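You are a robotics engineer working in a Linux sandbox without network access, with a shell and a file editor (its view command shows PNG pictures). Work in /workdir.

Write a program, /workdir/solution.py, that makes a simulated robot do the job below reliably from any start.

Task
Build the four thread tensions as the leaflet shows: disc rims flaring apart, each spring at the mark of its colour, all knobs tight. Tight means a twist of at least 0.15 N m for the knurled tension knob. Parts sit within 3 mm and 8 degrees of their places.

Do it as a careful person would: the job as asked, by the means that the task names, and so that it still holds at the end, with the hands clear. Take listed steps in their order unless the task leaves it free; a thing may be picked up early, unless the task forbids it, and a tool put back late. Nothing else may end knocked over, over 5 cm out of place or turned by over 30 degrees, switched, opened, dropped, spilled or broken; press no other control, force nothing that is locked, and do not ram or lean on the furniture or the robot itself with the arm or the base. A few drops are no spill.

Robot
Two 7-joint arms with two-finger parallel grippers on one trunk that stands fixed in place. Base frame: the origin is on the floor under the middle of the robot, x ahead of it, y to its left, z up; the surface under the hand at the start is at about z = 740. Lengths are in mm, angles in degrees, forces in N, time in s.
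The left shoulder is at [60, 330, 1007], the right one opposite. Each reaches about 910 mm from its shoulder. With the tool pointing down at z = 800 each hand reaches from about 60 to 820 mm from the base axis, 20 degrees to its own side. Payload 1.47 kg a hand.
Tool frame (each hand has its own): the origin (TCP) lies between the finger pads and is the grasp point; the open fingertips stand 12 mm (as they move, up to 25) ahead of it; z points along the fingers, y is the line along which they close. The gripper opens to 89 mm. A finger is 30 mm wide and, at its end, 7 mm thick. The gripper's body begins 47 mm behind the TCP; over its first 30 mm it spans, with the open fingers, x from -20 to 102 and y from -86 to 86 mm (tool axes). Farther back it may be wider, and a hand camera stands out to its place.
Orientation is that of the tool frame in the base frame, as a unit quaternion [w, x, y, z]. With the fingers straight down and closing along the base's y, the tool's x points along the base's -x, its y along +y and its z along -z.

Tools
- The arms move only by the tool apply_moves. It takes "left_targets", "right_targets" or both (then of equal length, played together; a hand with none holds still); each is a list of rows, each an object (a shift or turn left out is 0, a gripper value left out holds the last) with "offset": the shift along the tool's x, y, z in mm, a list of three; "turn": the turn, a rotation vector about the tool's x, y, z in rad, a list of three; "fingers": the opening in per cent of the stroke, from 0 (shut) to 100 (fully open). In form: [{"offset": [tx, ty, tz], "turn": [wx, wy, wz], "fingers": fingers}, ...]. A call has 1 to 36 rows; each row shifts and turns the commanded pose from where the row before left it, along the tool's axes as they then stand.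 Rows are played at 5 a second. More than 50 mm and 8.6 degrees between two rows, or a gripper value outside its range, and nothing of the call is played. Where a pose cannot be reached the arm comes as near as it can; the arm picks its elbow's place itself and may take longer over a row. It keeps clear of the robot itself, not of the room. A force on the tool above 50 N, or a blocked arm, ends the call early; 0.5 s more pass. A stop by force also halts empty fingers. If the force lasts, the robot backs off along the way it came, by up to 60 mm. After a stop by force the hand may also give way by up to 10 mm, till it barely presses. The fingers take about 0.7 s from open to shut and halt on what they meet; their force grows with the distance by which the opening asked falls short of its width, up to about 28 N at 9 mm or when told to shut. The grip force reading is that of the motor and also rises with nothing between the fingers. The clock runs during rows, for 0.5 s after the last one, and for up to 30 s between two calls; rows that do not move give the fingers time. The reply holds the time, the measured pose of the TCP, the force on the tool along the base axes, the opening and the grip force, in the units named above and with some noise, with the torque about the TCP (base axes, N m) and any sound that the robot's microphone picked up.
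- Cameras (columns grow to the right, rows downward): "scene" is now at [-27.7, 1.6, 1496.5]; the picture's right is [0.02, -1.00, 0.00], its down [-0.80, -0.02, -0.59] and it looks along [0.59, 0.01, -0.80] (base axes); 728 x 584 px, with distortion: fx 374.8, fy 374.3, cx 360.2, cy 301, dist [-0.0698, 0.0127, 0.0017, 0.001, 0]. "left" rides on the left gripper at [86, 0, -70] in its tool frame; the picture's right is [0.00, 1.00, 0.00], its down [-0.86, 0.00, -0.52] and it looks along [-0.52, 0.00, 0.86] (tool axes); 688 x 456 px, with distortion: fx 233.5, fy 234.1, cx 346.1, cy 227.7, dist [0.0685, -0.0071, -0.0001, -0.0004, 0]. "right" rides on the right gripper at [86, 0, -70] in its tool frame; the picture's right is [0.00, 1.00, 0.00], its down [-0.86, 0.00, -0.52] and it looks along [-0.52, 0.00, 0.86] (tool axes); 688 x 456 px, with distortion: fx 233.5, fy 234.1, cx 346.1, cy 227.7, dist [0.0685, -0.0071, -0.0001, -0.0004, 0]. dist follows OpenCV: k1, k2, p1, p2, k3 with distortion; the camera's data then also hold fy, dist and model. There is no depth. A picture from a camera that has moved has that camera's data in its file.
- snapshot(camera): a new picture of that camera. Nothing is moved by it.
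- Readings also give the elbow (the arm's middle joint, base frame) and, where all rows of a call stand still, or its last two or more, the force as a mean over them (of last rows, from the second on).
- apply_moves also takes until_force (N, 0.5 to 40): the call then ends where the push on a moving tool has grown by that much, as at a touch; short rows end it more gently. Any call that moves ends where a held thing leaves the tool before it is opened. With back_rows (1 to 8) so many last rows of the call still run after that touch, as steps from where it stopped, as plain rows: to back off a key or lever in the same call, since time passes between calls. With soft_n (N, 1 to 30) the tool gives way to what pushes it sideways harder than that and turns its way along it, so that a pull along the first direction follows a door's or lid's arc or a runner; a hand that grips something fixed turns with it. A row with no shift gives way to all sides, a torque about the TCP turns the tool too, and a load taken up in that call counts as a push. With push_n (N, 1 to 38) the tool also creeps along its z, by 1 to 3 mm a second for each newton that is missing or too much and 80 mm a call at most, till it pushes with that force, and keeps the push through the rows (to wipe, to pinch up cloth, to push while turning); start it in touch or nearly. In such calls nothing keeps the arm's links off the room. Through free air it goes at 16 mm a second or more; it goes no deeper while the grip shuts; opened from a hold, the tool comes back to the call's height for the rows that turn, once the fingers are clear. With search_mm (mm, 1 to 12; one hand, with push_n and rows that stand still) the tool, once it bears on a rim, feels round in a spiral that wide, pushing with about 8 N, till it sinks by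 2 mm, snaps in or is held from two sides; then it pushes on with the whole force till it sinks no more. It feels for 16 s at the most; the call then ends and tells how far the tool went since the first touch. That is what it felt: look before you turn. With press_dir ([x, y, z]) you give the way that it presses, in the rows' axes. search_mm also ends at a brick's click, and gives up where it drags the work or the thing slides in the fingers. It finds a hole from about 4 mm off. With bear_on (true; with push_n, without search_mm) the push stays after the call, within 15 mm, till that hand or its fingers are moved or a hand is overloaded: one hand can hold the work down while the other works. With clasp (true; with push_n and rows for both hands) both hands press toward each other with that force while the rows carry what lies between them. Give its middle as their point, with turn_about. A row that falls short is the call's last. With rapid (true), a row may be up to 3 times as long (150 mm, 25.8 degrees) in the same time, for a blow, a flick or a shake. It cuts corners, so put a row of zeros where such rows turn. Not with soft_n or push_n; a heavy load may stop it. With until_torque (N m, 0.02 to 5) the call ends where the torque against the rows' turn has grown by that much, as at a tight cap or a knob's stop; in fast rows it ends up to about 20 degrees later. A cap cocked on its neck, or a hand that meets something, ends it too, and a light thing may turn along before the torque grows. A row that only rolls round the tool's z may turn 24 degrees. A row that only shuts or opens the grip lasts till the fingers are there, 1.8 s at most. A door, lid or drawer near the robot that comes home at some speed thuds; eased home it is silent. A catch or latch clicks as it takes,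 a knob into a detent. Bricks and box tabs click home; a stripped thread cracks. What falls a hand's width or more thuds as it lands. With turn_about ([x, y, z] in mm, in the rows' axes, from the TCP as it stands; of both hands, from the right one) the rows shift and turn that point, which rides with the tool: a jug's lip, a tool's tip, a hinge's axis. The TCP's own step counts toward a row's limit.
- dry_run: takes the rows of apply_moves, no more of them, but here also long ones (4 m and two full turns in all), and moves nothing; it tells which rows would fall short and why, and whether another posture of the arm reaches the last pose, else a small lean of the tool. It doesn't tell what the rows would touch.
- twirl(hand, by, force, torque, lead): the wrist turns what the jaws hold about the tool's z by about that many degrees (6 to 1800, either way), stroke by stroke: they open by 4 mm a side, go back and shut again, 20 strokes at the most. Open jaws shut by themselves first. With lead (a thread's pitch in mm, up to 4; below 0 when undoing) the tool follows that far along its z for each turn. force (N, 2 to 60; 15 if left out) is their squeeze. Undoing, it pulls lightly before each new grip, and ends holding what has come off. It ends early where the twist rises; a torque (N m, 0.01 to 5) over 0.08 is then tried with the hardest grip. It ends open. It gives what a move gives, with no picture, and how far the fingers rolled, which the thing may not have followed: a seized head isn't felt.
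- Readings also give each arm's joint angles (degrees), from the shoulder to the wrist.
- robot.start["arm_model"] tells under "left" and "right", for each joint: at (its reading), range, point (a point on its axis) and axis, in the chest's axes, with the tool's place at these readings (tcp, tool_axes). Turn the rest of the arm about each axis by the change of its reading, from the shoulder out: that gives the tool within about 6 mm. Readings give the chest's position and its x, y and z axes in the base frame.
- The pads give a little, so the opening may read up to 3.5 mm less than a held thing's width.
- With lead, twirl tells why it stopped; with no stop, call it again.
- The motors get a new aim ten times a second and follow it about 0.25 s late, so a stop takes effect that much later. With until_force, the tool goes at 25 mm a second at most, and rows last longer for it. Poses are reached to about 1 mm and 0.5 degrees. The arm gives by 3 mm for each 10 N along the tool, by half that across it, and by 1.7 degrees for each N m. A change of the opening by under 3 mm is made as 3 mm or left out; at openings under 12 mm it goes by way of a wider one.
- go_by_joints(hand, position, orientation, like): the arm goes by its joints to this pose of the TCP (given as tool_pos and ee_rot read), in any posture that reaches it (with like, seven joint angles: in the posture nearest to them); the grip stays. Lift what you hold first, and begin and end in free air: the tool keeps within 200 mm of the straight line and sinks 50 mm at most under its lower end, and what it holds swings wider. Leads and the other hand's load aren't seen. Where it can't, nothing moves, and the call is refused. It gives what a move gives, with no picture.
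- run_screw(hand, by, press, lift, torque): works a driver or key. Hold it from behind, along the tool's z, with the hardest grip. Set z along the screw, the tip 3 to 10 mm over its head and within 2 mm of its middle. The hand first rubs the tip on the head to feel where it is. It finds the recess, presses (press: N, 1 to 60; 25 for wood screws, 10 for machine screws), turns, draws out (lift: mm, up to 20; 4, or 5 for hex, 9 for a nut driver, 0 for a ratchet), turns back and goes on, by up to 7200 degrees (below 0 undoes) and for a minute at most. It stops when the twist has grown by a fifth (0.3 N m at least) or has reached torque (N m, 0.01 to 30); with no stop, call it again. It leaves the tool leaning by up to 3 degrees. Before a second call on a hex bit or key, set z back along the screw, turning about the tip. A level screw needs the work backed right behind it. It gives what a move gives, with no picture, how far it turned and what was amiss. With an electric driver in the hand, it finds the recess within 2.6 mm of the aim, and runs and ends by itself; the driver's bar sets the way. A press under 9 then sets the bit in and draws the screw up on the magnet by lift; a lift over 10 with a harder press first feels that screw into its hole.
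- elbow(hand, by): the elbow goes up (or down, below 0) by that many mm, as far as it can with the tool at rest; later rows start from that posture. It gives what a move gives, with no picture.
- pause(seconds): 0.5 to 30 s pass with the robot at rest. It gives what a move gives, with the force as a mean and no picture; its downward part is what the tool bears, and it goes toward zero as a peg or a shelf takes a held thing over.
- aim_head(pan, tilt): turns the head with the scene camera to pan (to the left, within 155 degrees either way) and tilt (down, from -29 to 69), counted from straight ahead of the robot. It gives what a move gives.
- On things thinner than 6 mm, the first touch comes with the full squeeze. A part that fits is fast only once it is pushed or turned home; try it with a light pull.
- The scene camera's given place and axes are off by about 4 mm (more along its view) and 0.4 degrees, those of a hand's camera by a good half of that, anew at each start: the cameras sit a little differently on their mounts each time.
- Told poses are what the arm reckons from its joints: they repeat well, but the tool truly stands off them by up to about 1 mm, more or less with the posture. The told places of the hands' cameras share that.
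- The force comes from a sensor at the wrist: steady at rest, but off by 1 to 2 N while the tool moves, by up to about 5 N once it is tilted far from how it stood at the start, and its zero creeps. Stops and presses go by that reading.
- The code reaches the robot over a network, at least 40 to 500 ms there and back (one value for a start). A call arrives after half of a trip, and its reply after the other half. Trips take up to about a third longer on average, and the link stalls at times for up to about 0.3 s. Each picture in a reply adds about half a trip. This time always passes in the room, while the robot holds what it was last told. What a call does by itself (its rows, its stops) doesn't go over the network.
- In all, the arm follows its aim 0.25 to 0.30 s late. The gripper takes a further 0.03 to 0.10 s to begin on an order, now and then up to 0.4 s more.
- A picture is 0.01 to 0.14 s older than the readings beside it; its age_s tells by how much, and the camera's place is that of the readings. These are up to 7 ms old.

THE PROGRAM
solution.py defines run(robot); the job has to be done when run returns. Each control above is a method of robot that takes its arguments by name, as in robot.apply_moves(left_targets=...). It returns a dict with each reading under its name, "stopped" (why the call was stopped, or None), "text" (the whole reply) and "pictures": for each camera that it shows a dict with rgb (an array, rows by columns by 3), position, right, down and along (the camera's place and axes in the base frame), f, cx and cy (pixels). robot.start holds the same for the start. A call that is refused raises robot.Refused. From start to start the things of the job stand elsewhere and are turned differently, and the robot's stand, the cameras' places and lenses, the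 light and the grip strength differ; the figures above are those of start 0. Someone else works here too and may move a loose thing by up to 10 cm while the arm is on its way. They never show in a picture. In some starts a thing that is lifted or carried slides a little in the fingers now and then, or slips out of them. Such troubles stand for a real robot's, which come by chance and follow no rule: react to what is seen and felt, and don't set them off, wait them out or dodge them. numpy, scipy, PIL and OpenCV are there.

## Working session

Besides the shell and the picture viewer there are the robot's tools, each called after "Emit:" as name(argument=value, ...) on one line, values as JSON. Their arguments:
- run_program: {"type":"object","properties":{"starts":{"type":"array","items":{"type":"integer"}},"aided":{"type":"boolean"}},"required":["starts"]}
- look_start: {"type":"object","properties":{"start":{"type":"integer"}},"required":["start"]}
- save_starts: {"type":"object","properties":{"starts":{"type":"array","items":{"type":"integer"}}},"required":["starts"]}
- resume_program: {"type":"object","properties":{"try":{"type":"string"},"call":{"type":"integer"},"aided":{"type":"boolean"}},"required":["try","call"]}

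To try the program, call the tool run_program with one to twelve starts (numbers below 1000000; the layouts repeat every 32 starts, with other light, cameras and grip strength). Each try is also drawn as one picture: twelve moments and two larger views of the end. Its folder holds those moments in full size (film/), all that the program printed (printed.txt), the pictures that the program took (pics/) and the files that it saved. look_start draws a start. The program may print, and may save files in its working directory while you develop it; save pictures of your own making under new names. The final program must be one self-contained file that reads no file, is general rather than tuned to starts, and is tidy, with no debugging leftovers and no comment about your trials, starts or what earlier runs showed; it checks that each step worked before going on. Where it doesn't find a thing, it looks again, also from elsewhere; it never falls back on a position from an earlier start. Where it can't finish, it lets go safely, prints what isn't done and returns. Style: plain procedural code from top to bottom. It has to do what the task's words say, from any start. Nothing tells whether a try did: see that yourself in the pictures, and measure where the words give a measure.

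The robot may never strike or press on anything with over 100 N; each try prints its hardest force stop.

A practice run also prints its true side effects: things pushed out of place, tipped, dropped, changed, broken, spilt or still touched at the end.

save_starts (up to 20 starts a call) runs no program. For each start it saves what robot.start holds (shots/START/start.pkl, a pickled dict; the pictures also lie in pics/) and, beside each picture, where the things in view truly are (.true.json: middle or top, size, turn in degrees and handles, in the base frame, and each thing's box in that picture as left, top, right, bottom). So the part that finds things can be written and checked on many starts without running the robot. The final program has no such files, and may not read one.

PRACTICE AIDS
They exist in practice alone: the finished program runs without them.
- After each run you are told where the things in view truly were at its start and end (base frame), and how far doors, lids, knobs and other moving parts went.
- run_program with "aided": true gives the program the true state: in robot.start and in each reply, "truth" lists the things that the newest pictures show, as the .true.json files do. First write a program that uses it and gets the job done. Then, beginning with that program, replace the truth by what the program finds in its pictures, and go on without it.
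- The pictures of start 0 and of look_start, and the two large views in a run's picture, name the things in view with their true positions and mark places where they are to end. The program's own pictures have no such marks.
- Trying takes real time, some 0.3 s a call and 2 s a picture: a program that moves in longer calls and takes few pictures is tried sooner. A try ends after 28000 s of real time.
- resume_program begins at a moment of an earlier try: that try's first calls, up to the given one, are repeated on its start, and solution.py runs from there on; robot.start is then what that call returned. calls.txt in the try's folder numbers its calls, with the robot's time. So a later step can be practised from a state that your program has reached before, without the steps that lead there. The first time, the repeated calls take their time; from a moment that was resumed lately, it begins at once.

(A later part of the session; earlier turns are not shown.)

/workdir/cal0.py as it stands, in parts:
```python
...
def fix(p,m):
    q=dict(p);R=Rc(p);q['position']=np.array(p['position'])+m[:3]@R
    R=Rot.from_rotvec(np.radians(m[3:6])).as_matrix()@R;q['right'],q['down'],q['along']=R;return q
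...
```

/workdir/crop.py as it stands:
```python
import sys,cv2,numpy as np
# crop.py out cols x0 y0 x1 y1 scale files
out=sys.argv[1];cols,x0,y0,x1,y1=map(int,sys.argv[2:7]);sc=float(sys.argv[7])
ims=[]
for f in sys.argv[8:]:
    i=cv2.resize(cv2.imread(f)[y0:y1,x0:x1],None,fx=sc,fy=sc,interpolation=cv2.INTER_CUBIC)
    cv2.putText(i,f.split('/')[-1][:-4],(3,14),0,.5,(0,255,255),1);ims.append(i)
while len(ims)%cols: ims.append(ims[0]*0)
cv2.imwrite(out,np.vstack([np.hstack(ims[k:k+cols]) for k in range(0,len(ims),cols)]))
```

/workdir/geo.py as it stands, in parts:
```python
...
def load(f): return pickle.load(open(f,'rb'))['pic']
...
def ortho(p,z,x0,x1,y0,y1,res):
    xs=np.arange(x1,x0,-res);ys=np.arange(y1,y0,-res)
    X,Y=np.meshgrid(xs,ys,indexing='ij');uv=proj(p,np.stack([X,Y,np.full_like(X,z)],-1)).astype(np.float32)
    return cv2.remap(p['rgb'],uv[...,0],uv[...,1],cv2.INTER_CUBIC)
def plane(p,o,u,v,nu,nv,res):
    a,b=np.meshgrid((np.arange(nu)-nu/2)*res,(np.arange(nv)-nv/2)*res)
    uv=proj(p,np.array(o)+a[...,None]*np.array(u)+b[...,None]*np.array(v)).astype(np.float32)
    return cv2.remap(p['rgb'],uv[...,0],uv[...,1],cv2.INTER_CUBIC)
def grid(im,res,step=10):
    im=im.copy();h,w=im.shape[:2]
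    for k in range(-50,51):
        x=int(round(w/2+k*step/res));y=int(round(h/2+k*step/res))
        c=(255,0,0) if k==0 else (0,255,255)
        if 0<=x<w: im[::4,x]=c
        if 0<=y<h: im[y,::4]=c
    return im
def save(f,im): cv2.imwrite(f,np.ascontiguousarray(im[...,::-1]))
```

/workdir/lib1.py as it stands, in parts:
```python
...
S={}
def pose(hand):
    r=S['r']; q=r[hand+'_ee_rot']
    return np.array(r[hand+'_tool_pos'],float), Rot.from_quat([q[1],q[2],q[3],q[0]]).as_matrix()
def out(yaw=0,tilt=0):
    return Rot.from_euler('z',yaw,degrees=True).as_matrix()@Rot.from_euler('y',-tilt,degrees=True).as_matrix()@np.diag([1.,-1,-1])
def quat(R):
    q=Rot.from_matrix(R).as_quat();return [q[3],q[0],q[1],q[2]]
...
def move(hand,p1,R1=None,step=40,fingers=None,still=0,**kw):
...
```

View /workdir/v/m.png

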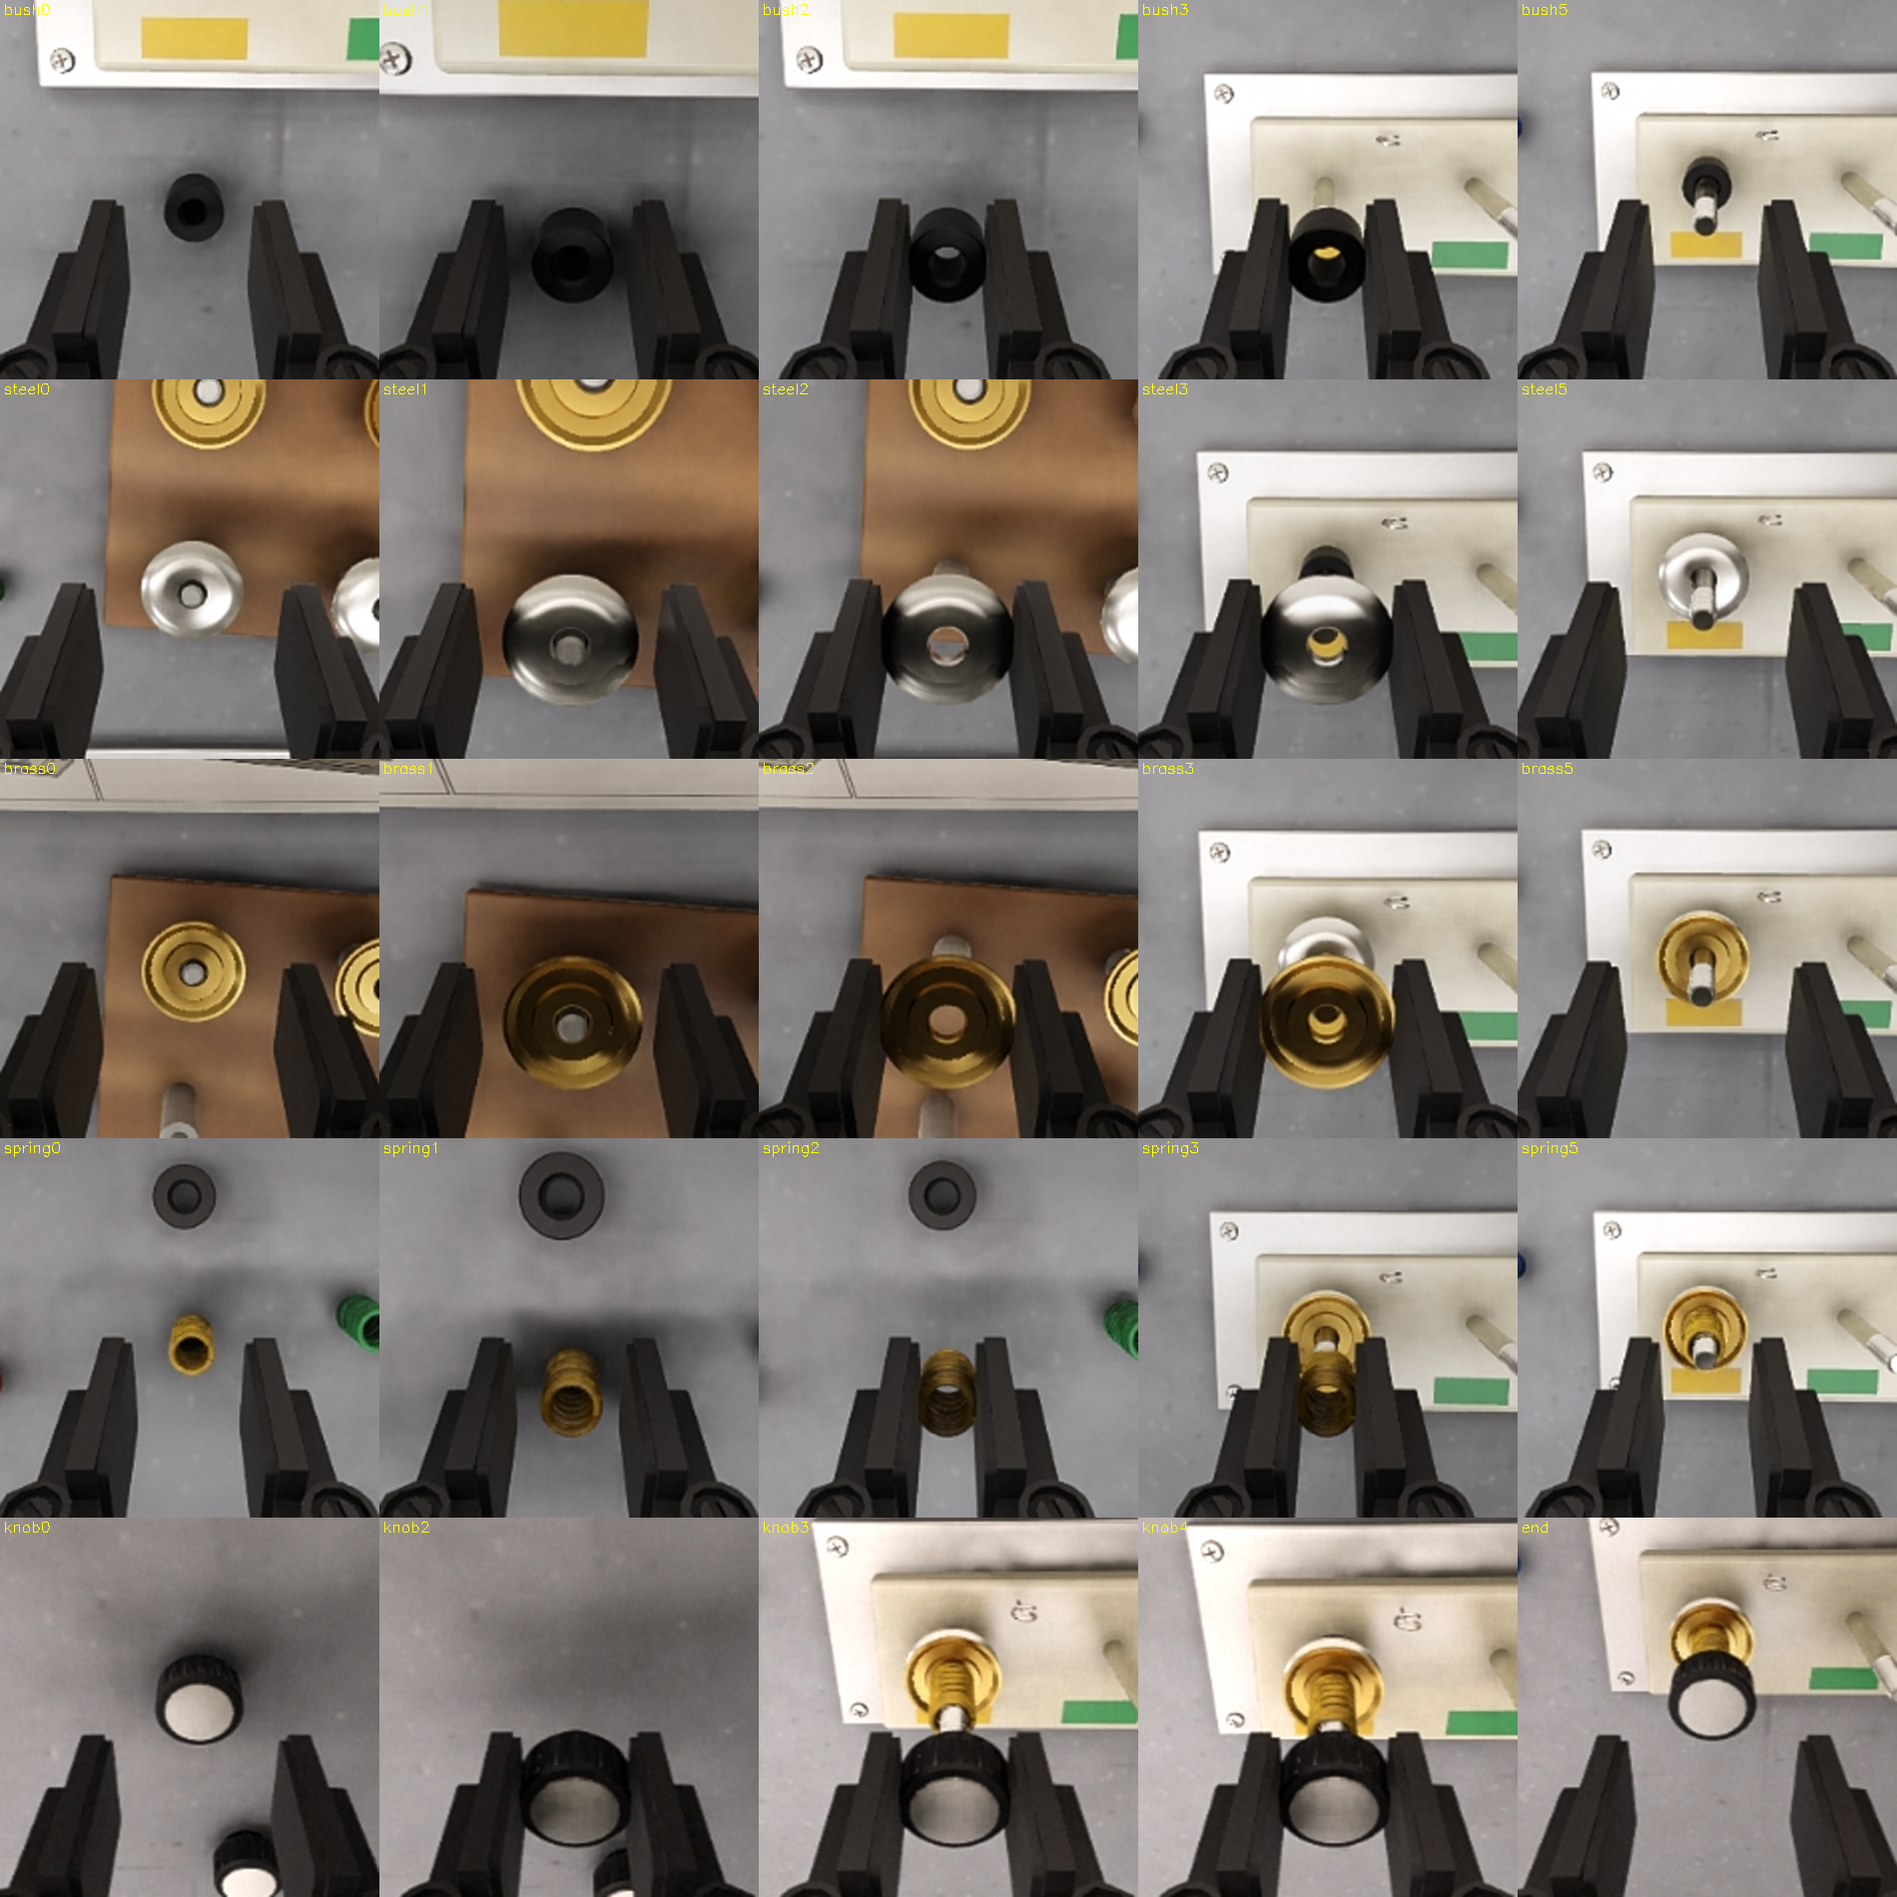

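```bash
cd /workdir; R=runs/006_start0; grep -E "^move" $R/printed.txt | sed -E 's/gap.*//' | head -42; python3 crop.py v/m.png 4 290 225 400 335 4.3 $R/{bush,steel,brass,spring}3.png $R/{bush,steel,brass,spring}4.png
```

```text
move left [448.4 136.6 880. ] err [0.25 0.9  0.5 ] [-0.3  -0.04 -0.29] t 11.3 F [-0.2, -0.2, 0.4] 
move left [448.4 136.6 810.9] err [-0.45  0.8   0.54] [0.19 0.08 0.27] t 13.5 F [-0.2, 0.1, 0.4] 
move left [448.4 136.6 770.9] err [-0.75  0.5  -0.16] [0.09 0.08 0.13] t 15.5 F [-0.3, 0.1, 0.4] 
move left [448.4 136.6 800.9] err [-0.65  0.7  -0.36] [0.19 0.08 0.27] t 18.8 F [-0.1, 0.0, 0.2] 
move left [448.4 136.6 880. ] err [-0.35  0.2   0.5 ] [ 0.13  0.08 -0.09] t 20.7 F [-0.3, 0.0, 0.2] 
move left [535.3 135.8 880. ] err [-0.25  0.4   0.1 ] [0.   0.08 0.  ] t 22.2 F [-0.4, 0.1, 0.3] 
move left [535.3 135.8 853.9] err [-0.85  0.3  -0.16] [ 0.02  0.19 -0.11] t 23.5 F [-0.1, 0.5, 0.3] 
move left [536.1 135.5 854. ] err [-0.51  0.6  -0.11] [ 0.02  0.08 -0.11] t 24.6 F [-0.3, -0.1, 0.2] 
move left [535.8 135.2 854. ] err [-0.36  0.9  -0.27] [ 0.02  0.08 -0.11] t 25.6 F [-0.3, 0.0, 0.2] 
move left [535.6 134.9 854.1] err [-0.02 -0.    1.07] [ 0.02  0.08 -0.11] t 26.7 F [-0.2, 0.1, 0.2] 
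move left [535.6 134.9 797.1] err [-0.12 -0.1  50.87] [ 0.02  0.19 -0.11] t 28.8 F [-0.3, 0.2, 0.4] 
move left [535.3 135.8 863.9] err [-0.55  0.4  -0.36] [-0.11 -0.04 -0.02] t 31.8 F [-0.2, 0.0, 0.2] 
move left [535.3 135.8 880. ] err [-0.75  0.4  -0.3 ] [-0.11 -0.04 -0.02] t 33.5 F [-0.3, 0.3, 0.2] 
move left [660.8 135.6 880. ] err [-0.14  0.3  -0.8 ] [-0.11  0.08 -0.02] t 35.3 F [-0.1, 0.1, 0.3] 
move left [660.8 135.6 834.9] err [-0.44  0.3   0.19] [-0.11 -0.04 -0.02] t 36.7 F [-0.3, -0.1, 0.2] 
move left [660.8 135.6 794.9] err [-0.44 -0.3   0.49] [-0.11 -0.04 -0.02] t 38.7 F [-0.3, 0.1, 0.3] 
move left [660.8 135.6 824.9] err [-0.54  0.6  -0.11] [-0.13 -0.04  0.09] t 42.0 F [-0.4, 0.1, 0.0] 
move left [660.8 135.6 880. ] err [-0.84  0.4   0.4 ] [-0.13 -0.04  0.09] t 44.0 F [-0.5, 0.2, 0.4] 
move left [534.7 135.8 880. ] err [-0.74  0.4   0.2 ] [-0.13 -0.04  0.09] t 45.8 F [-0.2, 0.2, 0.2] 
move left [534.7 135.8 841.9] err [-1.34 -0.4  -0.11] [-0.11 -0.04 -0.02] t 47.1 F [-0.3, 0.2, 0.2] 
move left [536.1 136.2 842. ] err [-0.49  0.5  -0.23] [-0.11 -0.04 -0.02] t 48.2 F [-0.3, 0.2, 0.1] 
move left [535.2 135.3 842.1] err [-0.83  0.3   0.36] [-0.11 -0.04 -0.02] t 49.3 F [-0.2, 0.4, 0.2] 
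move left [535.6 135.5 841.6] err [-1.17 -0.2   0.04] [-0.11 -0.04 -0.02] t 50.4 F [-0.2, 0.2, 0.1] 
move left [535.6 135.5 795.6] err [-0.97  0.5  38.94] [-0.11 -0.04 -0.02] t 52.5 F [-0.5, 0.2, 0.2] 
move left [534.7 135.8 851.9] err [-0.34  0.   -0.51] [-0.13 -0.04  0.09] t 55.3 F [-0.3, -0.1, 0.2] 
move left [534.7 135.8 880. ] err [-0.14  0.3  -0.1 ] [-0.11 -0.04 -0.02] t 57.0 F [-0.5, 0.3, 0.3] 
move left [723.8 130.6 880. ] err [-0.04  0.4   0.1 ] [-0.11  0.08 -0.02] t 58.9 F [-0.2, 0.1, 0.6] 
move left [723.8 130.6 834.9] err [0.76 0.7  0.79] [-0.11 -0.04 -0.02] t 60.1 F [-0.1, 0.3, 0.9] 
move left [723.8 130.6 794.9] err [0.06 0.1  0.89] [-0.13 -0.04  0.09] t 62.1 F [-0.3, 0.1, 0.4] 
move left [723.8 130.6 824.9] err [-0.54  0.8   0.79] [-0.13 -0.04  0.09] t 65.7 F [-0.2, 0.2, 0.3] 
move left [723.8 130.6 880. ] err [-0.34  0.3   0.9 ] [-0.11 -0.04 -0.02] t 67.7 F [-0.3, 0.3, 0.3] 
move left [534.7 135.8 880. ] err [ 0.86 -0.7  -0.1 ] [-0.11 -0.04 -0.02] t 70.3 F [-0.4, 0.2, 0.3] 
move left [534.7 135.8 841.9] err [ 0.66 -0.8   0.29] [-0.11 -0.04 -0.02] t 71.6 F [-0.3, 0.4, 0.1] 
move left [534.1 136.6 841.6] err [ 0.21 -0.3   0.17] [-0.11 -0.04 -0.02] t 72.7 F [-0.2, 0.1, 0.3] 
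move left [534.5 136.1 841.7] err [ 1.17 -1.    0.26] [-0.11 -0.04 -0.02] t 74.0 F [-0.3, 0.2, 0.2] 
move left [533.6 136.8 841.7] err [ 0.43 -0.4  -0.06] [-0.11 -0.04 -0.02] t 75.0 F [-0.3, 0.2, 0.2] 
move left [533.6 136.8 799.7] err [ 1.33 -0.4  35.64] [-0.11 -0.04 -0.02] t 77.1 F [-0.4, 0.3, 0.3] 
move left [534.7 135.8 851.9] err [-0.84 -0.3  -0.51] [-0.13 -0.04  0.09] t 80.0 F [-0.4, 0.1, 0.3] 
move left [534.7 135.8 880. ] err [-0.14  0.    0.1 ] [-0.11 -0.15 -0.02] t 81.6 F [0.0, 0.3, 0.5] 
move left [642.4 278.6 880. ] err [-1.15  0.6   0.4 ] [ 0.34 -0.04  0.06] t 83.7 F [-0.1, 0.3, 0.4] 
move left [642.4 278.6 815.4] err [-0.35  0.1  -0.26] [ 0.47 -0.15 -0.03] t 84.9 F [0.0, 0.2, 0.4] 
move left [642.4 278.6 775.4] err [-1.05  0.3   0.04] [ 0.36 -0.04 -0.05] t 87.1 F [-0.2, 0.2, 0.3] 
```

View /workdir/v/m.png

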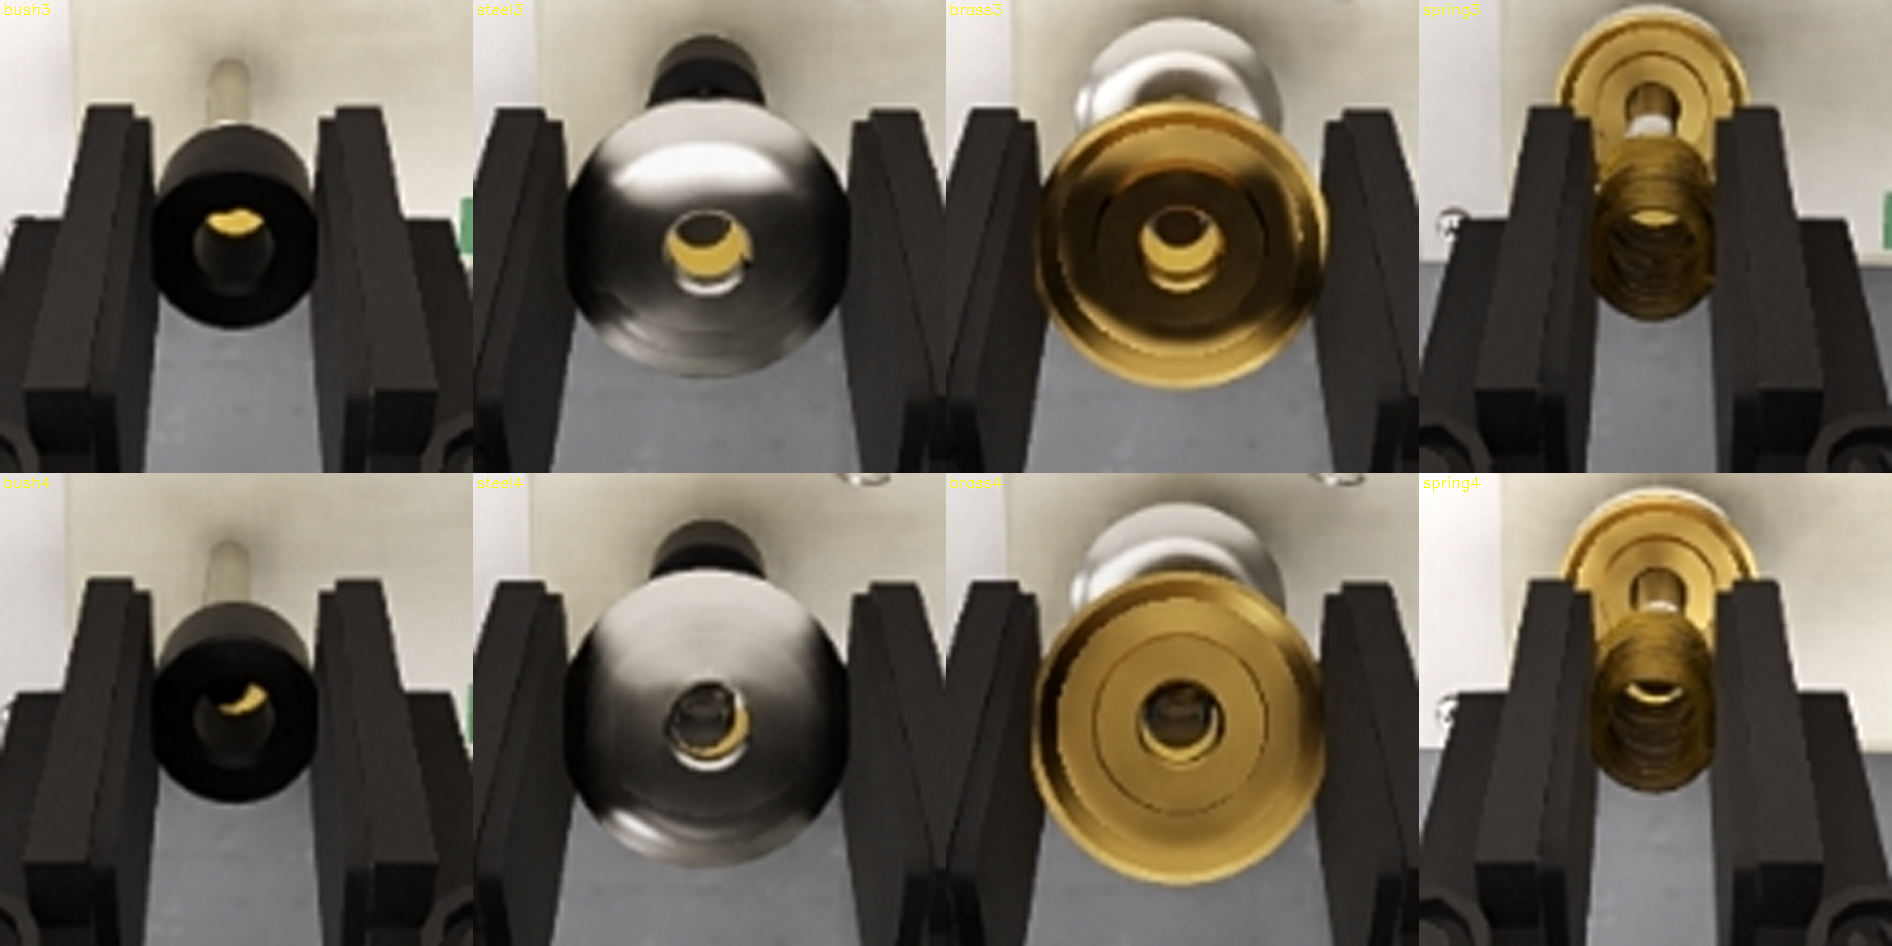

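```bash
cd /workdir; cat lib1.py > solution.py; cat >> solution.py <<'E'
def run(robot):
    global rep
    S['robot']=robot; S['r']=robot.start
    for hand,s in (('right',-1),('left',1)):
        P=np.array([400,s*450,1000.]);R=out(0)
        S['r']=robot.go_by_joints(hand=hand,position=P.tolist(),orientation=quat(R),like=[0,0,0,90,0,90,0])
        S[hand]=(P,R)
    log=[]
    def rep(tag,hand,p1,R1):
        q,Q=pose(hand);r=S['r'];log.append((seg,np.array(p1),q,r[hand+'_joint angles'],r['t'],r[hand+'_ft_force'],r['stopped']))
    h='left';R=out(0,20);P=np.array([540,0,900.])
    seg='go';move(h,P,R)
    seg='z'
    for i in range(24): move(h,P-[0,0,.4*(i+1)],R)
    seg='go';move(h,P,R)
    seg='x'
    for i in list(range(12))+list(range(12,0,-1)): move(h,P+[.25*i,0,0],R)
    seg='y'
    for i in list(range(12))+list(range(12,0,-1)): move(h,P+[0,.25*i,0],R)
    seg='rep'
    for i in range(8):
        move(h,P+[0,0,5],R,step=2);move(h,P,R,step=1)
    seg='rep2'
    for i in range(6):
        move(h,P+[0,0,5],R,step=2);move(h,P,R,step=.5,until_force=1.0)
        if S[h] is None: S[h]=(pose(h)[0],R)
    seg='still'
    for i in range(4): move(h,P,R,still=5)
    pickle.dump(log,open('log.pkl','wb'))
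E
```

```text
(no output)
```

Emit:
run_program(starts=[0], aided=true)

```text
start 0: the program ran to its end; ended at 154 s after 108 calls; force stops 0; side effects: none; picture: runs/007_start0/film.png
truly, at the start (base frame, mm): spacer bush middle [697.0, 283.0, 748.0], turned 50.0 degrees; steel tension disc middle [667.0, 137.0, 778.0], turned -94.0 degrees; brass tension disc middle [730.0, 132.0, 778.0], turned -94.0 degrees; tension spring middle [648.0, 280.0, 752.0], turned -108.0 degrees; spacer bush middle [512.0, 262.0, 748.0], turned -172.0 degrees; steel tension disc middle [662.0, 73.0, 778.0], turned -94.0 degrees; brass tension disc middle [726.0, 69.0, 778.0], turned -94.0 degrees; tension spring middle [656.0, 221.0, 752.0], turned 151.0 degrees; spacer bush middle [473.0, 332.0, 748.0], turned -17.0 degrees; steel tension disc middle [657.0, 9.0, 778.0], turned -94.0 degrees; brass tension disc middle [721.0, 5.0, 778.0], turned -94.0 degrees; tension spring middle [629.0, 358.0, 752.0], turned 121.0 degrees; spacer bush middle [454.0, 138.0, 748.0], turned -104.0 degrees; steel tension disc middle [653.0, -54.0, 778.0], turned -94.0 degrees; brass tension disc middle [716.0, -59.0, 778.0], turned -94.0 degrees; tension spring middle [560.0, 230.0, 752.0], turned 90.0 degrees
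truly, at the end (base frame, mm): spacer bush middle [697.0, 283.0, 748.0], turned 50.0 degrees; steel tension disc middle [667.0, 137.0, 778.0], turned -94.0 degrees; brass tension disc middle [730.0, 132.0, 778.0], turned -94.0 degrees; tension spring middle [648.0, 280.0, 752.0], turned -108.0 degrees; spacer bush middle [512.0, 262.0, 748.0], turned -172.0 degrees; steel tension disc middle [662.0, 73.0, 778.0], turned -94.0 degrees; brass tension disc middle [726.0, 69.0, 778.0], turned -94.0 degrees; tension spring middle [656.0, 221.0, 752.0], turned 151.0 degrees; spacer bush middle [473.0, 332.0, 748.0], turned -17.0 degrees; steel tension disc middle [657.0, 9.0, 778.0], turned -94.0 degrees; brass tension disc middle [721.0, 5.0, 778.0], turned -94.0 degrees; tension spring middle [629.0, 358.0, 752.0], turned 121.0 degrees; spacer bush middle [454.0, 138.0, 748.0], turned -104.0 degrees; steel tension disc middle [653.0, -54.0, 778.0], turned -94.0 degrees; brass tension disc middle [716.0, -59.0, 778.0], turned -94.0 degrees; tension spring middle [560.0, 230.0, 752.0], turned 90.0 degrees
```

```bash
cd /workdir; python3 - <<'E'
import pickle,numpy as np
log=pickle.load(open('runs/007_start0/log.pkl','rb'))
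import collections
P=np.array([540,0,900])
for seg in ('z','x','y','rep','rep2','still'):
    L=[l for l in log if l[0]==seg];print(seg,[l[6] for l in L if l[6]])
    for k in range(3): print('  cmd',' '.join('%5.1f'%(l[1]-P)[k] for l in L)) if np.ptp([l[1][k] for l in L])>0 else 0;print('  act',' '.join('%5.1f'%(l[2]-P)[k] for l in L))
    if seg in 'zx':
        for j in range(7): print('  j%d '%j,' '.join('%5.1f'%l[3][j] for l in L))
E
```

```text
z []
  act   0.2   0.0   0.1  -0.1  -0.1   0.3   0.4   0.2   0.2   0.2   0.2   0.0   0.0   0.0   0.3   0.3   1.1   1.1   1.1   1.1   1.1   1.3   1.3   1.2
  act   0.3   0.3   0.3   0.5   0.4   0.4   0.2   0.4   0.3   0.2   0.2   0.3   0.3   0.3   0.3   0.3   0.5   0.5   0.5   0.2   0.2   0.2   0.2   0.3
  cmd  -0.4  -0.8  -1.2  -1.6  -2.0  -2.4  -2.8  -3.2  -3.6  -4.0  -4.4  -4.8  -5.2  -5.6  -6.0  -6.4  -6.8  -7.2  -7.6  -8.0  -8.4  -8.8  -9.2  -9.6
  act  -0.6  -0.5  -0.5  -1.9  -1.8  -2.7  -2.3  -3.6  -3.5  -4.3  -4.1  -5.1  -5.1  -5.1  -6.4  -6.3  -7.3  -7.2  -7.2  -8.5  -8.3  -9.3  -9.2 -10.1
  j0    9.7   9.7   9.7   9.7   9.7   9.8   9.8   9.8   9.8   9.9   9.9   9.9   9.9   9.9  10.0  10.0  10.0  10.0  10.0  10.1  10.0  10.1  10.1  10.1
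  j1   18.4  18.3  18.4  18.4  18.4  18.5  18.5  18.6  18.6  18.7  18.7  18.8  18.8  18.8  18.9  18.9  19.2  19.1  19.1  19.2  19.2  19.3  19.3  19.4
  j2   29.9  29.9  29.9  29.8  29.9  29.8  29.8  29.7  29.7  29.7  29.7  29.6  29.6  29.6  29.5  29.6  29.5  29.5  29.5  29.4  29.4  29.3  29.3  29.3
  j3  112.6 112.6 112.6 112.7 112.7 112.7 112.7 112.7 112.7 112.8 112.7 112.8 112.8 112.8 112.8 112.8 112.6 112.7 112.7 112.7 112.7 112.7 112.7 112.8
  j4  -33.7 -33.6 -33.6 -33.8 -33.8 -33.9 -33.9 -34.0 -34.0 -34.1 -34.1 -34.2 -34.2 -34.2 -34.3 -34.3 -34.5 -34.5 -34.5 -34.6 -34.6 -34.7 -34.7 -34.8
  j5   40.0  40.0  40.0  39.8  39.9  39.7  39.8  39.7  39.7  39.6  39.6  39.5  39.5  39.5  39.4  39.4  39.3  39.3  39.3  39.2  39.2  39.1  39.1  39.0
  j6   61.2  61.2  61.2  61.3  61.3  61.4  61.4  61.5  61.5  61.6  61.5  61.7  61.6  61.6  61.8  61.8  61.8  61.8  61.8  61.9  61.9  62.0  62.0  62.1
x []
  cmd   0.0   0.2   0.5   0.8   1.0   1.2   1.5   1.8   2.0   2.2   2.5   2.8   3.0   2.8   2.5   2.2   2.0   1.8   1.5   1.2   1.0   0.8   0.5   0.2
  act   0.8   0.8   0.8   2.1   2.0   2.0   2.0   3.0   2.9   2.9   2.9   2.9   4.0   3.9   2.8   2.9   2.8   2.9   2.8   1.7   1.8   1.8   1.8   0.8
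  act  -0.0  -0.0  -0.0   0.3   0.3   0.3   0.3   0.5   0.5   0.5   0.5   0.5   0.4   0.4   0.3   0.4   0.4   0.4   0.4   0.3   0.3   0.3   0.3   0.1
  act  -0.4  -0.4  -0.4  -0.2  -0.3  -0.3  -0.3  -0.2  -0.3  -0.3  -0.3  -0.3  -0.3  -0.3  -0.3  -0.3  -0.3  -0.3  -0.3  -0.4  -0.4  -0.4  -0.4  -0.6
  j0    9.8   9.8   9.8   9.8   9.8   9.8   9.8   9.8   9.8   9.8   9.8   9.8   9.9   9.9   9.9   9.9   9.9   9.9   9.9   9.9   9.9   9.9   9.9   9.9
  j1   18.4  18.4  18.4  18.5  18.5  18.5  18.5  18.7  18.7  18.7  18.7  18.7  18.8  18.8  18.7  18.7  18.7  18.7  18.7  18.5  18.5  18.5  18.5  18.4
  j2   29.7  29.7  29.7  29.7  29.7  29.7  29.7  29.6  29.6  29.6  29.6  29.6  29.6  29.6  29.6  29.6  29.6  29.6  29.6  29.6  29.6  29.6  29.6  29.7
  j3  112.5 112.5 112.5 112.3 112.4 112.4 112.4 112.2 112.2 112.2 112.2 112.2 112.0 112.0 112.2 112.2 112.2 112.2 112.2 112.4 112.3 112.3 112.3 112.6
  j4  -33.7 -33.7 -33.7 -33.7 -33.7 -33.7 -33.7 -33.8 -33.8 -33.8 -33.8 -33.8 -33.8 -33.8 -33.8 -33.8 -33.8 -33.8 -33.8 -33.7 -33.7 -33.7 -33.7 -33.7
  j5   39.8  39.8  39.8  39.9  39.9  39.9  39.9  39.9  39.9  39.9  39.9  39.9  40.0  40.0  39.9  39.9  39.9  39.9  39.9  39.9  39.9  39.9  39.9  39.8
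  j6   61.1  61.1  61.1  61.1  61.1  61.1  61.1  61.0  61.0  61.0  61.0  61.0  60.9  60.9  61.0  61.0  61.0  61.0  61.0  61.1  61.1  61.1  61.1  61.1
y []
  act   1.0   1.0   1.0   1.0   0.9   1.0   1.0   1.0   1.0   0.8   0.8   0.8   0.8   0.8   0.8   0.8   0.8   0.9   0.8   0.8   0.8   0.8   1.0   0.9
  cmd   0.0   0.2   0.5   0.8   1.0   1.2   1.5   1.8   2.0   2.2   2.5   2.8   3.0   2.8   2.5   2.2   2.0   1.8   1.5   1.2   1.0   0.8   0.5   0.2
  act   0.2   0.1   0.2   0.1   1.4   1.4   1.4   1.4   1.4   2.4   2.3   2.3   2.3   2.3   2.3   2.3   2.3   1.1   1.2   1.2   1.2   1.2   0.1   0.2
  act  -0.5  -0.5  -0.5  -0.5  -0.6  -0.5  -0.5  -0.5  -0.5  -0.5  -0.4  -0.4  -0.4  -0.4  -0.5  -0.4  -0.4  -0.4  -0.5  -0.5  -0.5  -0.5  -0.4  -0.5
rep []
  act   0.7   0.9   0.8   1.1   1.3   1.5   1.3   1.5   1.4   1.6   1.7   2.1   2.3   2.1   2.1   2.0
  act   0.3   0.5   0.2   0.1   0.0  -0.2  -0.2  -0.3   0.1   0.0   0.1  -0.1  -0.1   0.2   0.1  -0.0
  cmd   5.0   0.0   5.0   0.0   5.0   0.0   5.0   0.0   5.0   0.0   5.0   0.0   5.0   0.0   5.0   0.0
  act   5.2   0.3   5.2   0.6   5.7   0.5   6.4   1.1   6.3   1.6   6.7   2.2   7.6   2.4   8.3   2.4
rep2 []
  act   2.2   2.0   2.1   1.7   2.0   1.8   2.0   1.6   2.0   1.7   1.9   1.3
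  act   0.0   0.5   0.4   0.6   0.4   0.4   0.4   0.3   0.1  -0.1   0.1   0.2
  cmd   5.0   0.0   5.0   0.0   5.0   0.0   5.0   0.0   5.0   0.0   5.0   0.0
  act   8.4   2.1   8.1   2.1   7.2   1.5   7.5   2.1   6.9   1.1   7.1   1.1
still []
  act   1.4   1.4   1.4   1.4
  act   0.2   0.2   0.2   0.2
  act   1.3   1.3   1.3   1.3
```

```bash
cd /workdir; cat lib1.py > solution.py; cat >> solution.py <<'E'
def run(robot):
    global rep
    S['robot']=robot; S['r']=robot.start
    for hand,s in (('right',-1),('left',1)):
        P=np.array([400,s*450,1000.]);R=out(0)
        S['r']=robot.go_by_joints(hand=hand,position=P.tolist(),orientation=quat(R),like=[0,0,0,90,0,90,0])
        S[hand]=(P,R)
    log=[]
    def rep(tag,hand,p1,R1):
        q,Q=pose(hand);r=S['r'];log.append((seg,np.array(p1),q,r[hand+'_joint angles'],r['t'],r[hand+'_ft_force'],r['stopped']))
    h='left';R=out(0,20);P=np.array([540,0,900.])
    seg='go';move(h,P,R)
    seg='one'
    for i in range(10):
        move(h,P+[0,0,4],R);move(h,P,R)
    seg='onestill'
    for i in range(10):
        move(h,P+[0,0,4],R,still=3);move(h,P,R,still=3)
    seg='lat'
    for i in range(10):
        move(h,P+[0,0,4],R);move(h,P+[.2*i,0,0],R)
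    seg='big'
    for i in range(10):
        move(h,P+[0,0,30],R,step=10);move(h,P,R,step=10)
    seg='soft'
    for i in range(10):
        move(h,P+[0,0,4],R);move(h,P,R,until_force=2,step=2)
        if S[h] is None: S[h]=(pose(h)[0],R)
    pickle.dump(log,open('log.pkl','wb'))
E
```

```text
(no output)
```

Emit:
run_program(starts=[0], aided=true)

```text
start 0: the program ran to its end; ended at 145 s after 103 calls; force stops 0; side effects: none; picture: runs/008_start0/film.png
truly, at the start (base frame, mm): spacer bush middle [697.0, 283.0, 748.0], turned 50.0 degrees; steel tension disc middle [667.0, 137.0, 778.0], turned -94.0 degrees; brass tension disc middle [730.0, 132.0, 778.0], turned -94.0 degrees; tension spring middle [648.0, 280.0, 752.0], turned -108.0 degrees; spacer bush middle [512.0, 262.0, 748.0], turned -172.0 degrees; steel tension disc middle [662.0, 73.0, 778.0], turned -94.0 degrees; brass tension disc middle [726.0, 69.0, 778.0], turned -94.0 degrees; tension spring middle [656.0, 221.0, 752.0], turned 151.0 degrees; spacer bush middle [473.0, 332.0, 748.0], turned -17.0 degrees; steel tension disc middle [657.0, 9.0, 778.0], turned -94.0 degrees; brass tension disc middle [721.0, 5.0, 778.0], turned -94.0 degrees; tension spring middle [629.0, 358.0, 752.0], turned 121.0 degrees; spacer bush middle [454.0, 138.0, 748.0], turned -104.0 degrees; steel tension disc middle [653.0, -54.0, 778.0], turned -94.0 degrees; brass tension disc middle [716.0, -59.0, 778.0], turned -94.0 degrees; tension spring middle [560.0, 230.0, 752.0], turned 90.0 degrees
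truly, at the end (base frame, mm): spacer bush middle [697.0, 283.0, 748.0], turned 50.0 degrees; steel tension disc middle [667.0, 137.0, 778.0], turned -94.0 degrees; brass tension disc middle [730.0, 132.0, 778.0], turned -94.0 degrees; tension spring middle [648.0, 280.0, 752.0], turned -108.0 degrees; spacer bush middle [512.0, 262.0, 748.0], turned -172.0 degrees; steel tension disc middle [662.0, 73.0, 778.0], turned -94.0 degrees; brass tension disc middle [726.0, 69.0, 778.0], turned -94.0 degrees; tension spring middle [656.0, 221.0, 752.0], turned 151.0 degrees; spacer bush middle [473.0, 332.0, 748.0], turned -17.0 degrees; steel tension disc middle [657.0, 9.0, 778.0], turned -94.0 degrees; brass tension disc middle [721.0, 5.0, 778.0], turned -94.0 degrees; tension spring middle [629.0, 358.0, 752.0], turned 121.0 degrees; spacer bush middle [454.0, 138.0, 748.0], turned -104.0 degrees; steel tension disc middle [653.0, -54.0, 778.0], turned -94.0 degrees; brass tension disc middle [716.0, -59.0, 778.0], turned -94.0 degrees; tension spring middle [560.0, 230.0, 752.0], turned 90.0 degrees
```

```bash
cd /workdir; python3 - <<'E'
import pickle,numpy as np
log=pickle.load(open('runs/008_start0/log.pkl','rb'))
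for seg in ('go','one','onestill','lat','big','soft'):
    L=[l for l in log if l[0]==seg];print(seg,[l[6] for l in L if l[6]])
    for k in range(3): print('  err',' '.join('%5.1f'%(l[2]-l[1])[k] for l in L))
    print('  j2 ',' '.join('%5.1f'%l[3][2] for l in L))
E
```

```text
go []
  err  -0.4
  err   1.0
  err   0.6
  j2   29.9
one []
  err  -0.4  -0.3  -0.3  -0.3  -0.2   0.1   0.0  -0.3  -0.1  -0.2  -0.2   0.0  -0.3  -0.3  -0.1   0.0  -0.1  -0.1  -0.2  -0.3
  err   0.2   0.0  -0.1  -0.2  -0.2   0.1   0.1   0.0   0.4   0.3   0.4  -0.0   0.5   0.2   0.5  -0.0   0.1  -0.2  -0.0   0.2
  err  -0.4  -0.7  -0.1  -0.7   0.0  -0.3   0.3  -0.7   0.2  -0.4  -0.6  -0.5   0.2  -0.4   0.3  -0.3   0.1  -0.6   0.3  -0.4
  j2   30.0  29.8  30.0  29.7  29.9  29.6  29.9  29.6  29.8  29.5  29.7  29.5  29.7  29.4  29.7  29.4  29.6  29.3  29.5  29.3
onestill []
  err  -0.1  -0.1  -0.2  -0.2   0.1   0.0   0.0   0.0   0.0   0.1  -0.3   0.3   0.0   0.1   0.2   0.1   0.0  -0.1   0.0   0.0
  err   0.2  -0.1   0.3   0.1   0.1  -0.1   0.4   0.2   0.0  -0.0   0.1  -0.3  -0.2  -0.0  -0.0  -0.2   0.0   0.0  -0.1  -0.1
  err   0.1  -0.2  -0.1  -0.2  -0.1  -0.2   0.0   0.0  -0.4  -0.2  -0.2  -0.3  -0.3  -0.5  -0.3  -0.4  -0.6  -0.4  -0.2  -0.2
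  j2   29.5  29.2  29.4  29.2  29.4  29.1  29.3  29.1  29.2  29.0  29.2  28.9  29.1  28.9  29.1  28.8  29.0  28.8  29.0  28.7
lat []
  err   0.0   0.1   0.1  -0.4   0.1   0.4  -0.6   0.1  -0.3   0.1  -0.6   0.0  -0.1  -0.4  -0.2  -0.3  -0.3  -0.4  -0.3   0.2
  err   0.0  -0.0   0.1  -0.2   0.3  -0.0   0.4   0.0   0.7  -0.1   0.3   0.0   0.3  -0.2  -0.0   0.5   0.6   0.1   0.4  -0.1
  err   0.2  -0.7   0.3  -0.7   0.3  -0.1   0.0  -0.7  -0.1   0.0  -0.6   0.0  -0.6   0.3  -0.7  -0.5  -0.3  -0.6  -0.8   0.0
  j2   28.9  28.7  28.9  28.6  28.8  28.5  28.8  28.5  28.7  28.4  28.7  28.4  28.6  30.6  30.8  30.5  30.7  30.4  30.7  30.3
big []
  err  -0.5  -0.3  -0.1  -0.2  -0.3  -0.2  -0.3  -0.8  -0.7  -0.5  -0.5   0.3  -0.4  -0.7  -0.5  -0.3  -0.6  -0.4  -0.5   0.1
  err   0.1   0.1   0.2  -0.1   0.0   0.3  -0.2   0.2  -0.5  -0.3   0.0  -0.1   0.1   0.0   0.7   0.3  -0.1   0.1  -0.1   0.8
  err  -0.3  -0.6  -0.3  -1.0  -0.7  -0.4  -0.2  -1.0  -0.4  -0.4  -0.5  -0.4  -0.7  -0.4   0.3  -0.8   0.3  -0.6  -0.4  -0.1
  j2   31.7  30.0  31.3  29.6  30.9  29.2  30.5  28.9  30.1  30.8  32.1  30.4  31.7  30.0  31.3  29.6  30.9  29.2  30.5  31.4
soft []
  err  -0.3  -0.2  -0.2   0.1  -0.1   0.4   0.2   0.1   0.3  -0.6  -0.7  -0.4  -0.6  -0.2   0.0  -0.3  -0.1  -0.2  -0.2  -0.4
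  err   0.4   0.6   0.5   0.7  -0.0   0.1   0.3   0.2   0.2  -0.0   0.2  -0.1   0.2  -0.3  -0.2  -0.2   0.2  -0.3   0.3  -0.3
  err  -0.3  -0.7   0.1   0.1  -0.3  -0.4  -0.2  -0.8  -0.2  -0.7  -0.3   0.4  -0.4  -0.3   0.2  -0.3   0.4  -0.2   0.3  -0.3
  j2   31.6  31.3  31.5  31.3  31.4  31.2  31.4  31.1  31.3  31.1  31.3  31.1  31.2  31.0  31.2  30.9  31.1  30.9  31.1  30.8
```

```bash
cd /workdir; python3 - <<'E'
from cal0 import *
import json,colorsys
cal=pickle.load(open('cal0.pkl','rb'))
ims=[]
for f in ('f100','f50','f15'):
    d=pickle.load(open(f'runs/005_start0/{f}.pkl','rb'));p=fix(d['pic'],cal['r'][0]);r=d['last']
    q=r['right_ee_rot'];R=Rot.from_quat([q[1],q[2],q[3],q[0]]).as_matrix();P=np.array(r['right_tool_pos'])
    im=plane(p,P+R@[15,45,-15],R[:,1],-R[:,2],550,550,.2)
    ims.append(grid((255*(im/255.)**.5).astype(np.uint8),.2,10))
save('v/m.png',np.hstack(ims))
for i in range(0,32,3):
    d=pickle.load(open(f'shots/{i}/start.pkl','rb'));p=d['pictures']['scene']
    tab=np.median(ortho(p,740,330,480,-150,300,3).reshape(-1,3),0)
    s=f'{i} {tab} '
    for t in json.load(open(f'shots/{i}/pics/000_scene.true.json'))['things']:
        if 'box' not in t or 'disc' in t['name']: continue
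        l,tp,r,b=t['box'];px=p['rgb'][tp:b+1,l:r+1].reshape(-1,3)/tab
        if 'spring' in t['name']:
            sat=np.ptp(px,axis=1)/px.max(1);c=px[sat>np.percentile(sat,75)].mean(0);h=colorsys.rgb_to_hsv(*c);s+=f' H{h[0]*360:.0f} S{h[1]:.2f} V{h[2]:.2f};'
        else: s+=f' b{np.percentile(px.mean(1),30):.2f}'
    print(s)
E
```

```text
0 [138. 137. 138.]  b0.21 H43 S0.72 V1.26; b0.25 H131 S0.52 V0.66; b0.23 H3 S0.62 V1.06; b0.25 H223 S0.58 V0.89;
3 [134. 142. 150.]  b0.15 H42 S0.71 V1.08; b0.15 H133 S0.54 V0.63; b0.15 H2 S0.61 V0.84; b0.19 H223 S0.63 V0.64;
6 [111. 112. 118.]  b0.09 H41 S0.79 V1.09; b0.14 H134 S0.65 V0.59; b0.12 H2 S0.73 V0.80; b0.12 H223 S0.71 V0.75;
9 [145. 141. 139.]  b0.21 H42 S0.76 V1.07; b0.20 H132 S0.59 V0.67; b0.20 H3 S0.63 V0.87; H223 S0.58 V0.75;
12 [147. 136. 131.]  b0.14 H43 S0.76 V1.14; b0.15 H125 S0.51 V0.59; b0.18 H5 S0.73 V0.82; b0.18 H225 S0.63 V0.71;
15 [147. 144. 147.]  b0.23 H41 S0.71 V0.97; b0.22 H132 S0.58 V0.70; b0.21 H3 S0.60 V0.87; b0.23 H223 S0.55 V0.73;
18 [146. 152. 159.]  b0.19 H42 S0.69 V1.09; b0.23 H132 S0.43 V0.56; b0.18 b0.17 H222 S0.61 V0.72;
21 [145. 149. 151.]  b0.18 H41 S0.66 V1.07; b0.23 H132 S0.49 V0.63; b0.23 H3 S0.60 V0.85; b0.22 H223 S0.57 V0.72;
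24 [164. 154. 143.]  b0.22 H42 S0.71 V1.10; b0.27 H127 S0.48 V0.74; b0.17 b0.17
27 [149. 145. 146.]  b0.16 H42 S0.74 V1.15; b0.17 H130 S0.49 V0.70; b0.20 H2 S0.63 V0.82; b0.18 H222 S0.61 V0.84;
30 [156. 157. 158.]  b0.22 H42 S0.70 V1.05; b0.27 H131 S0.48 V0.64; H3 S0.65 V0.84; b0.20 H222 S0.61 V0.87;
```

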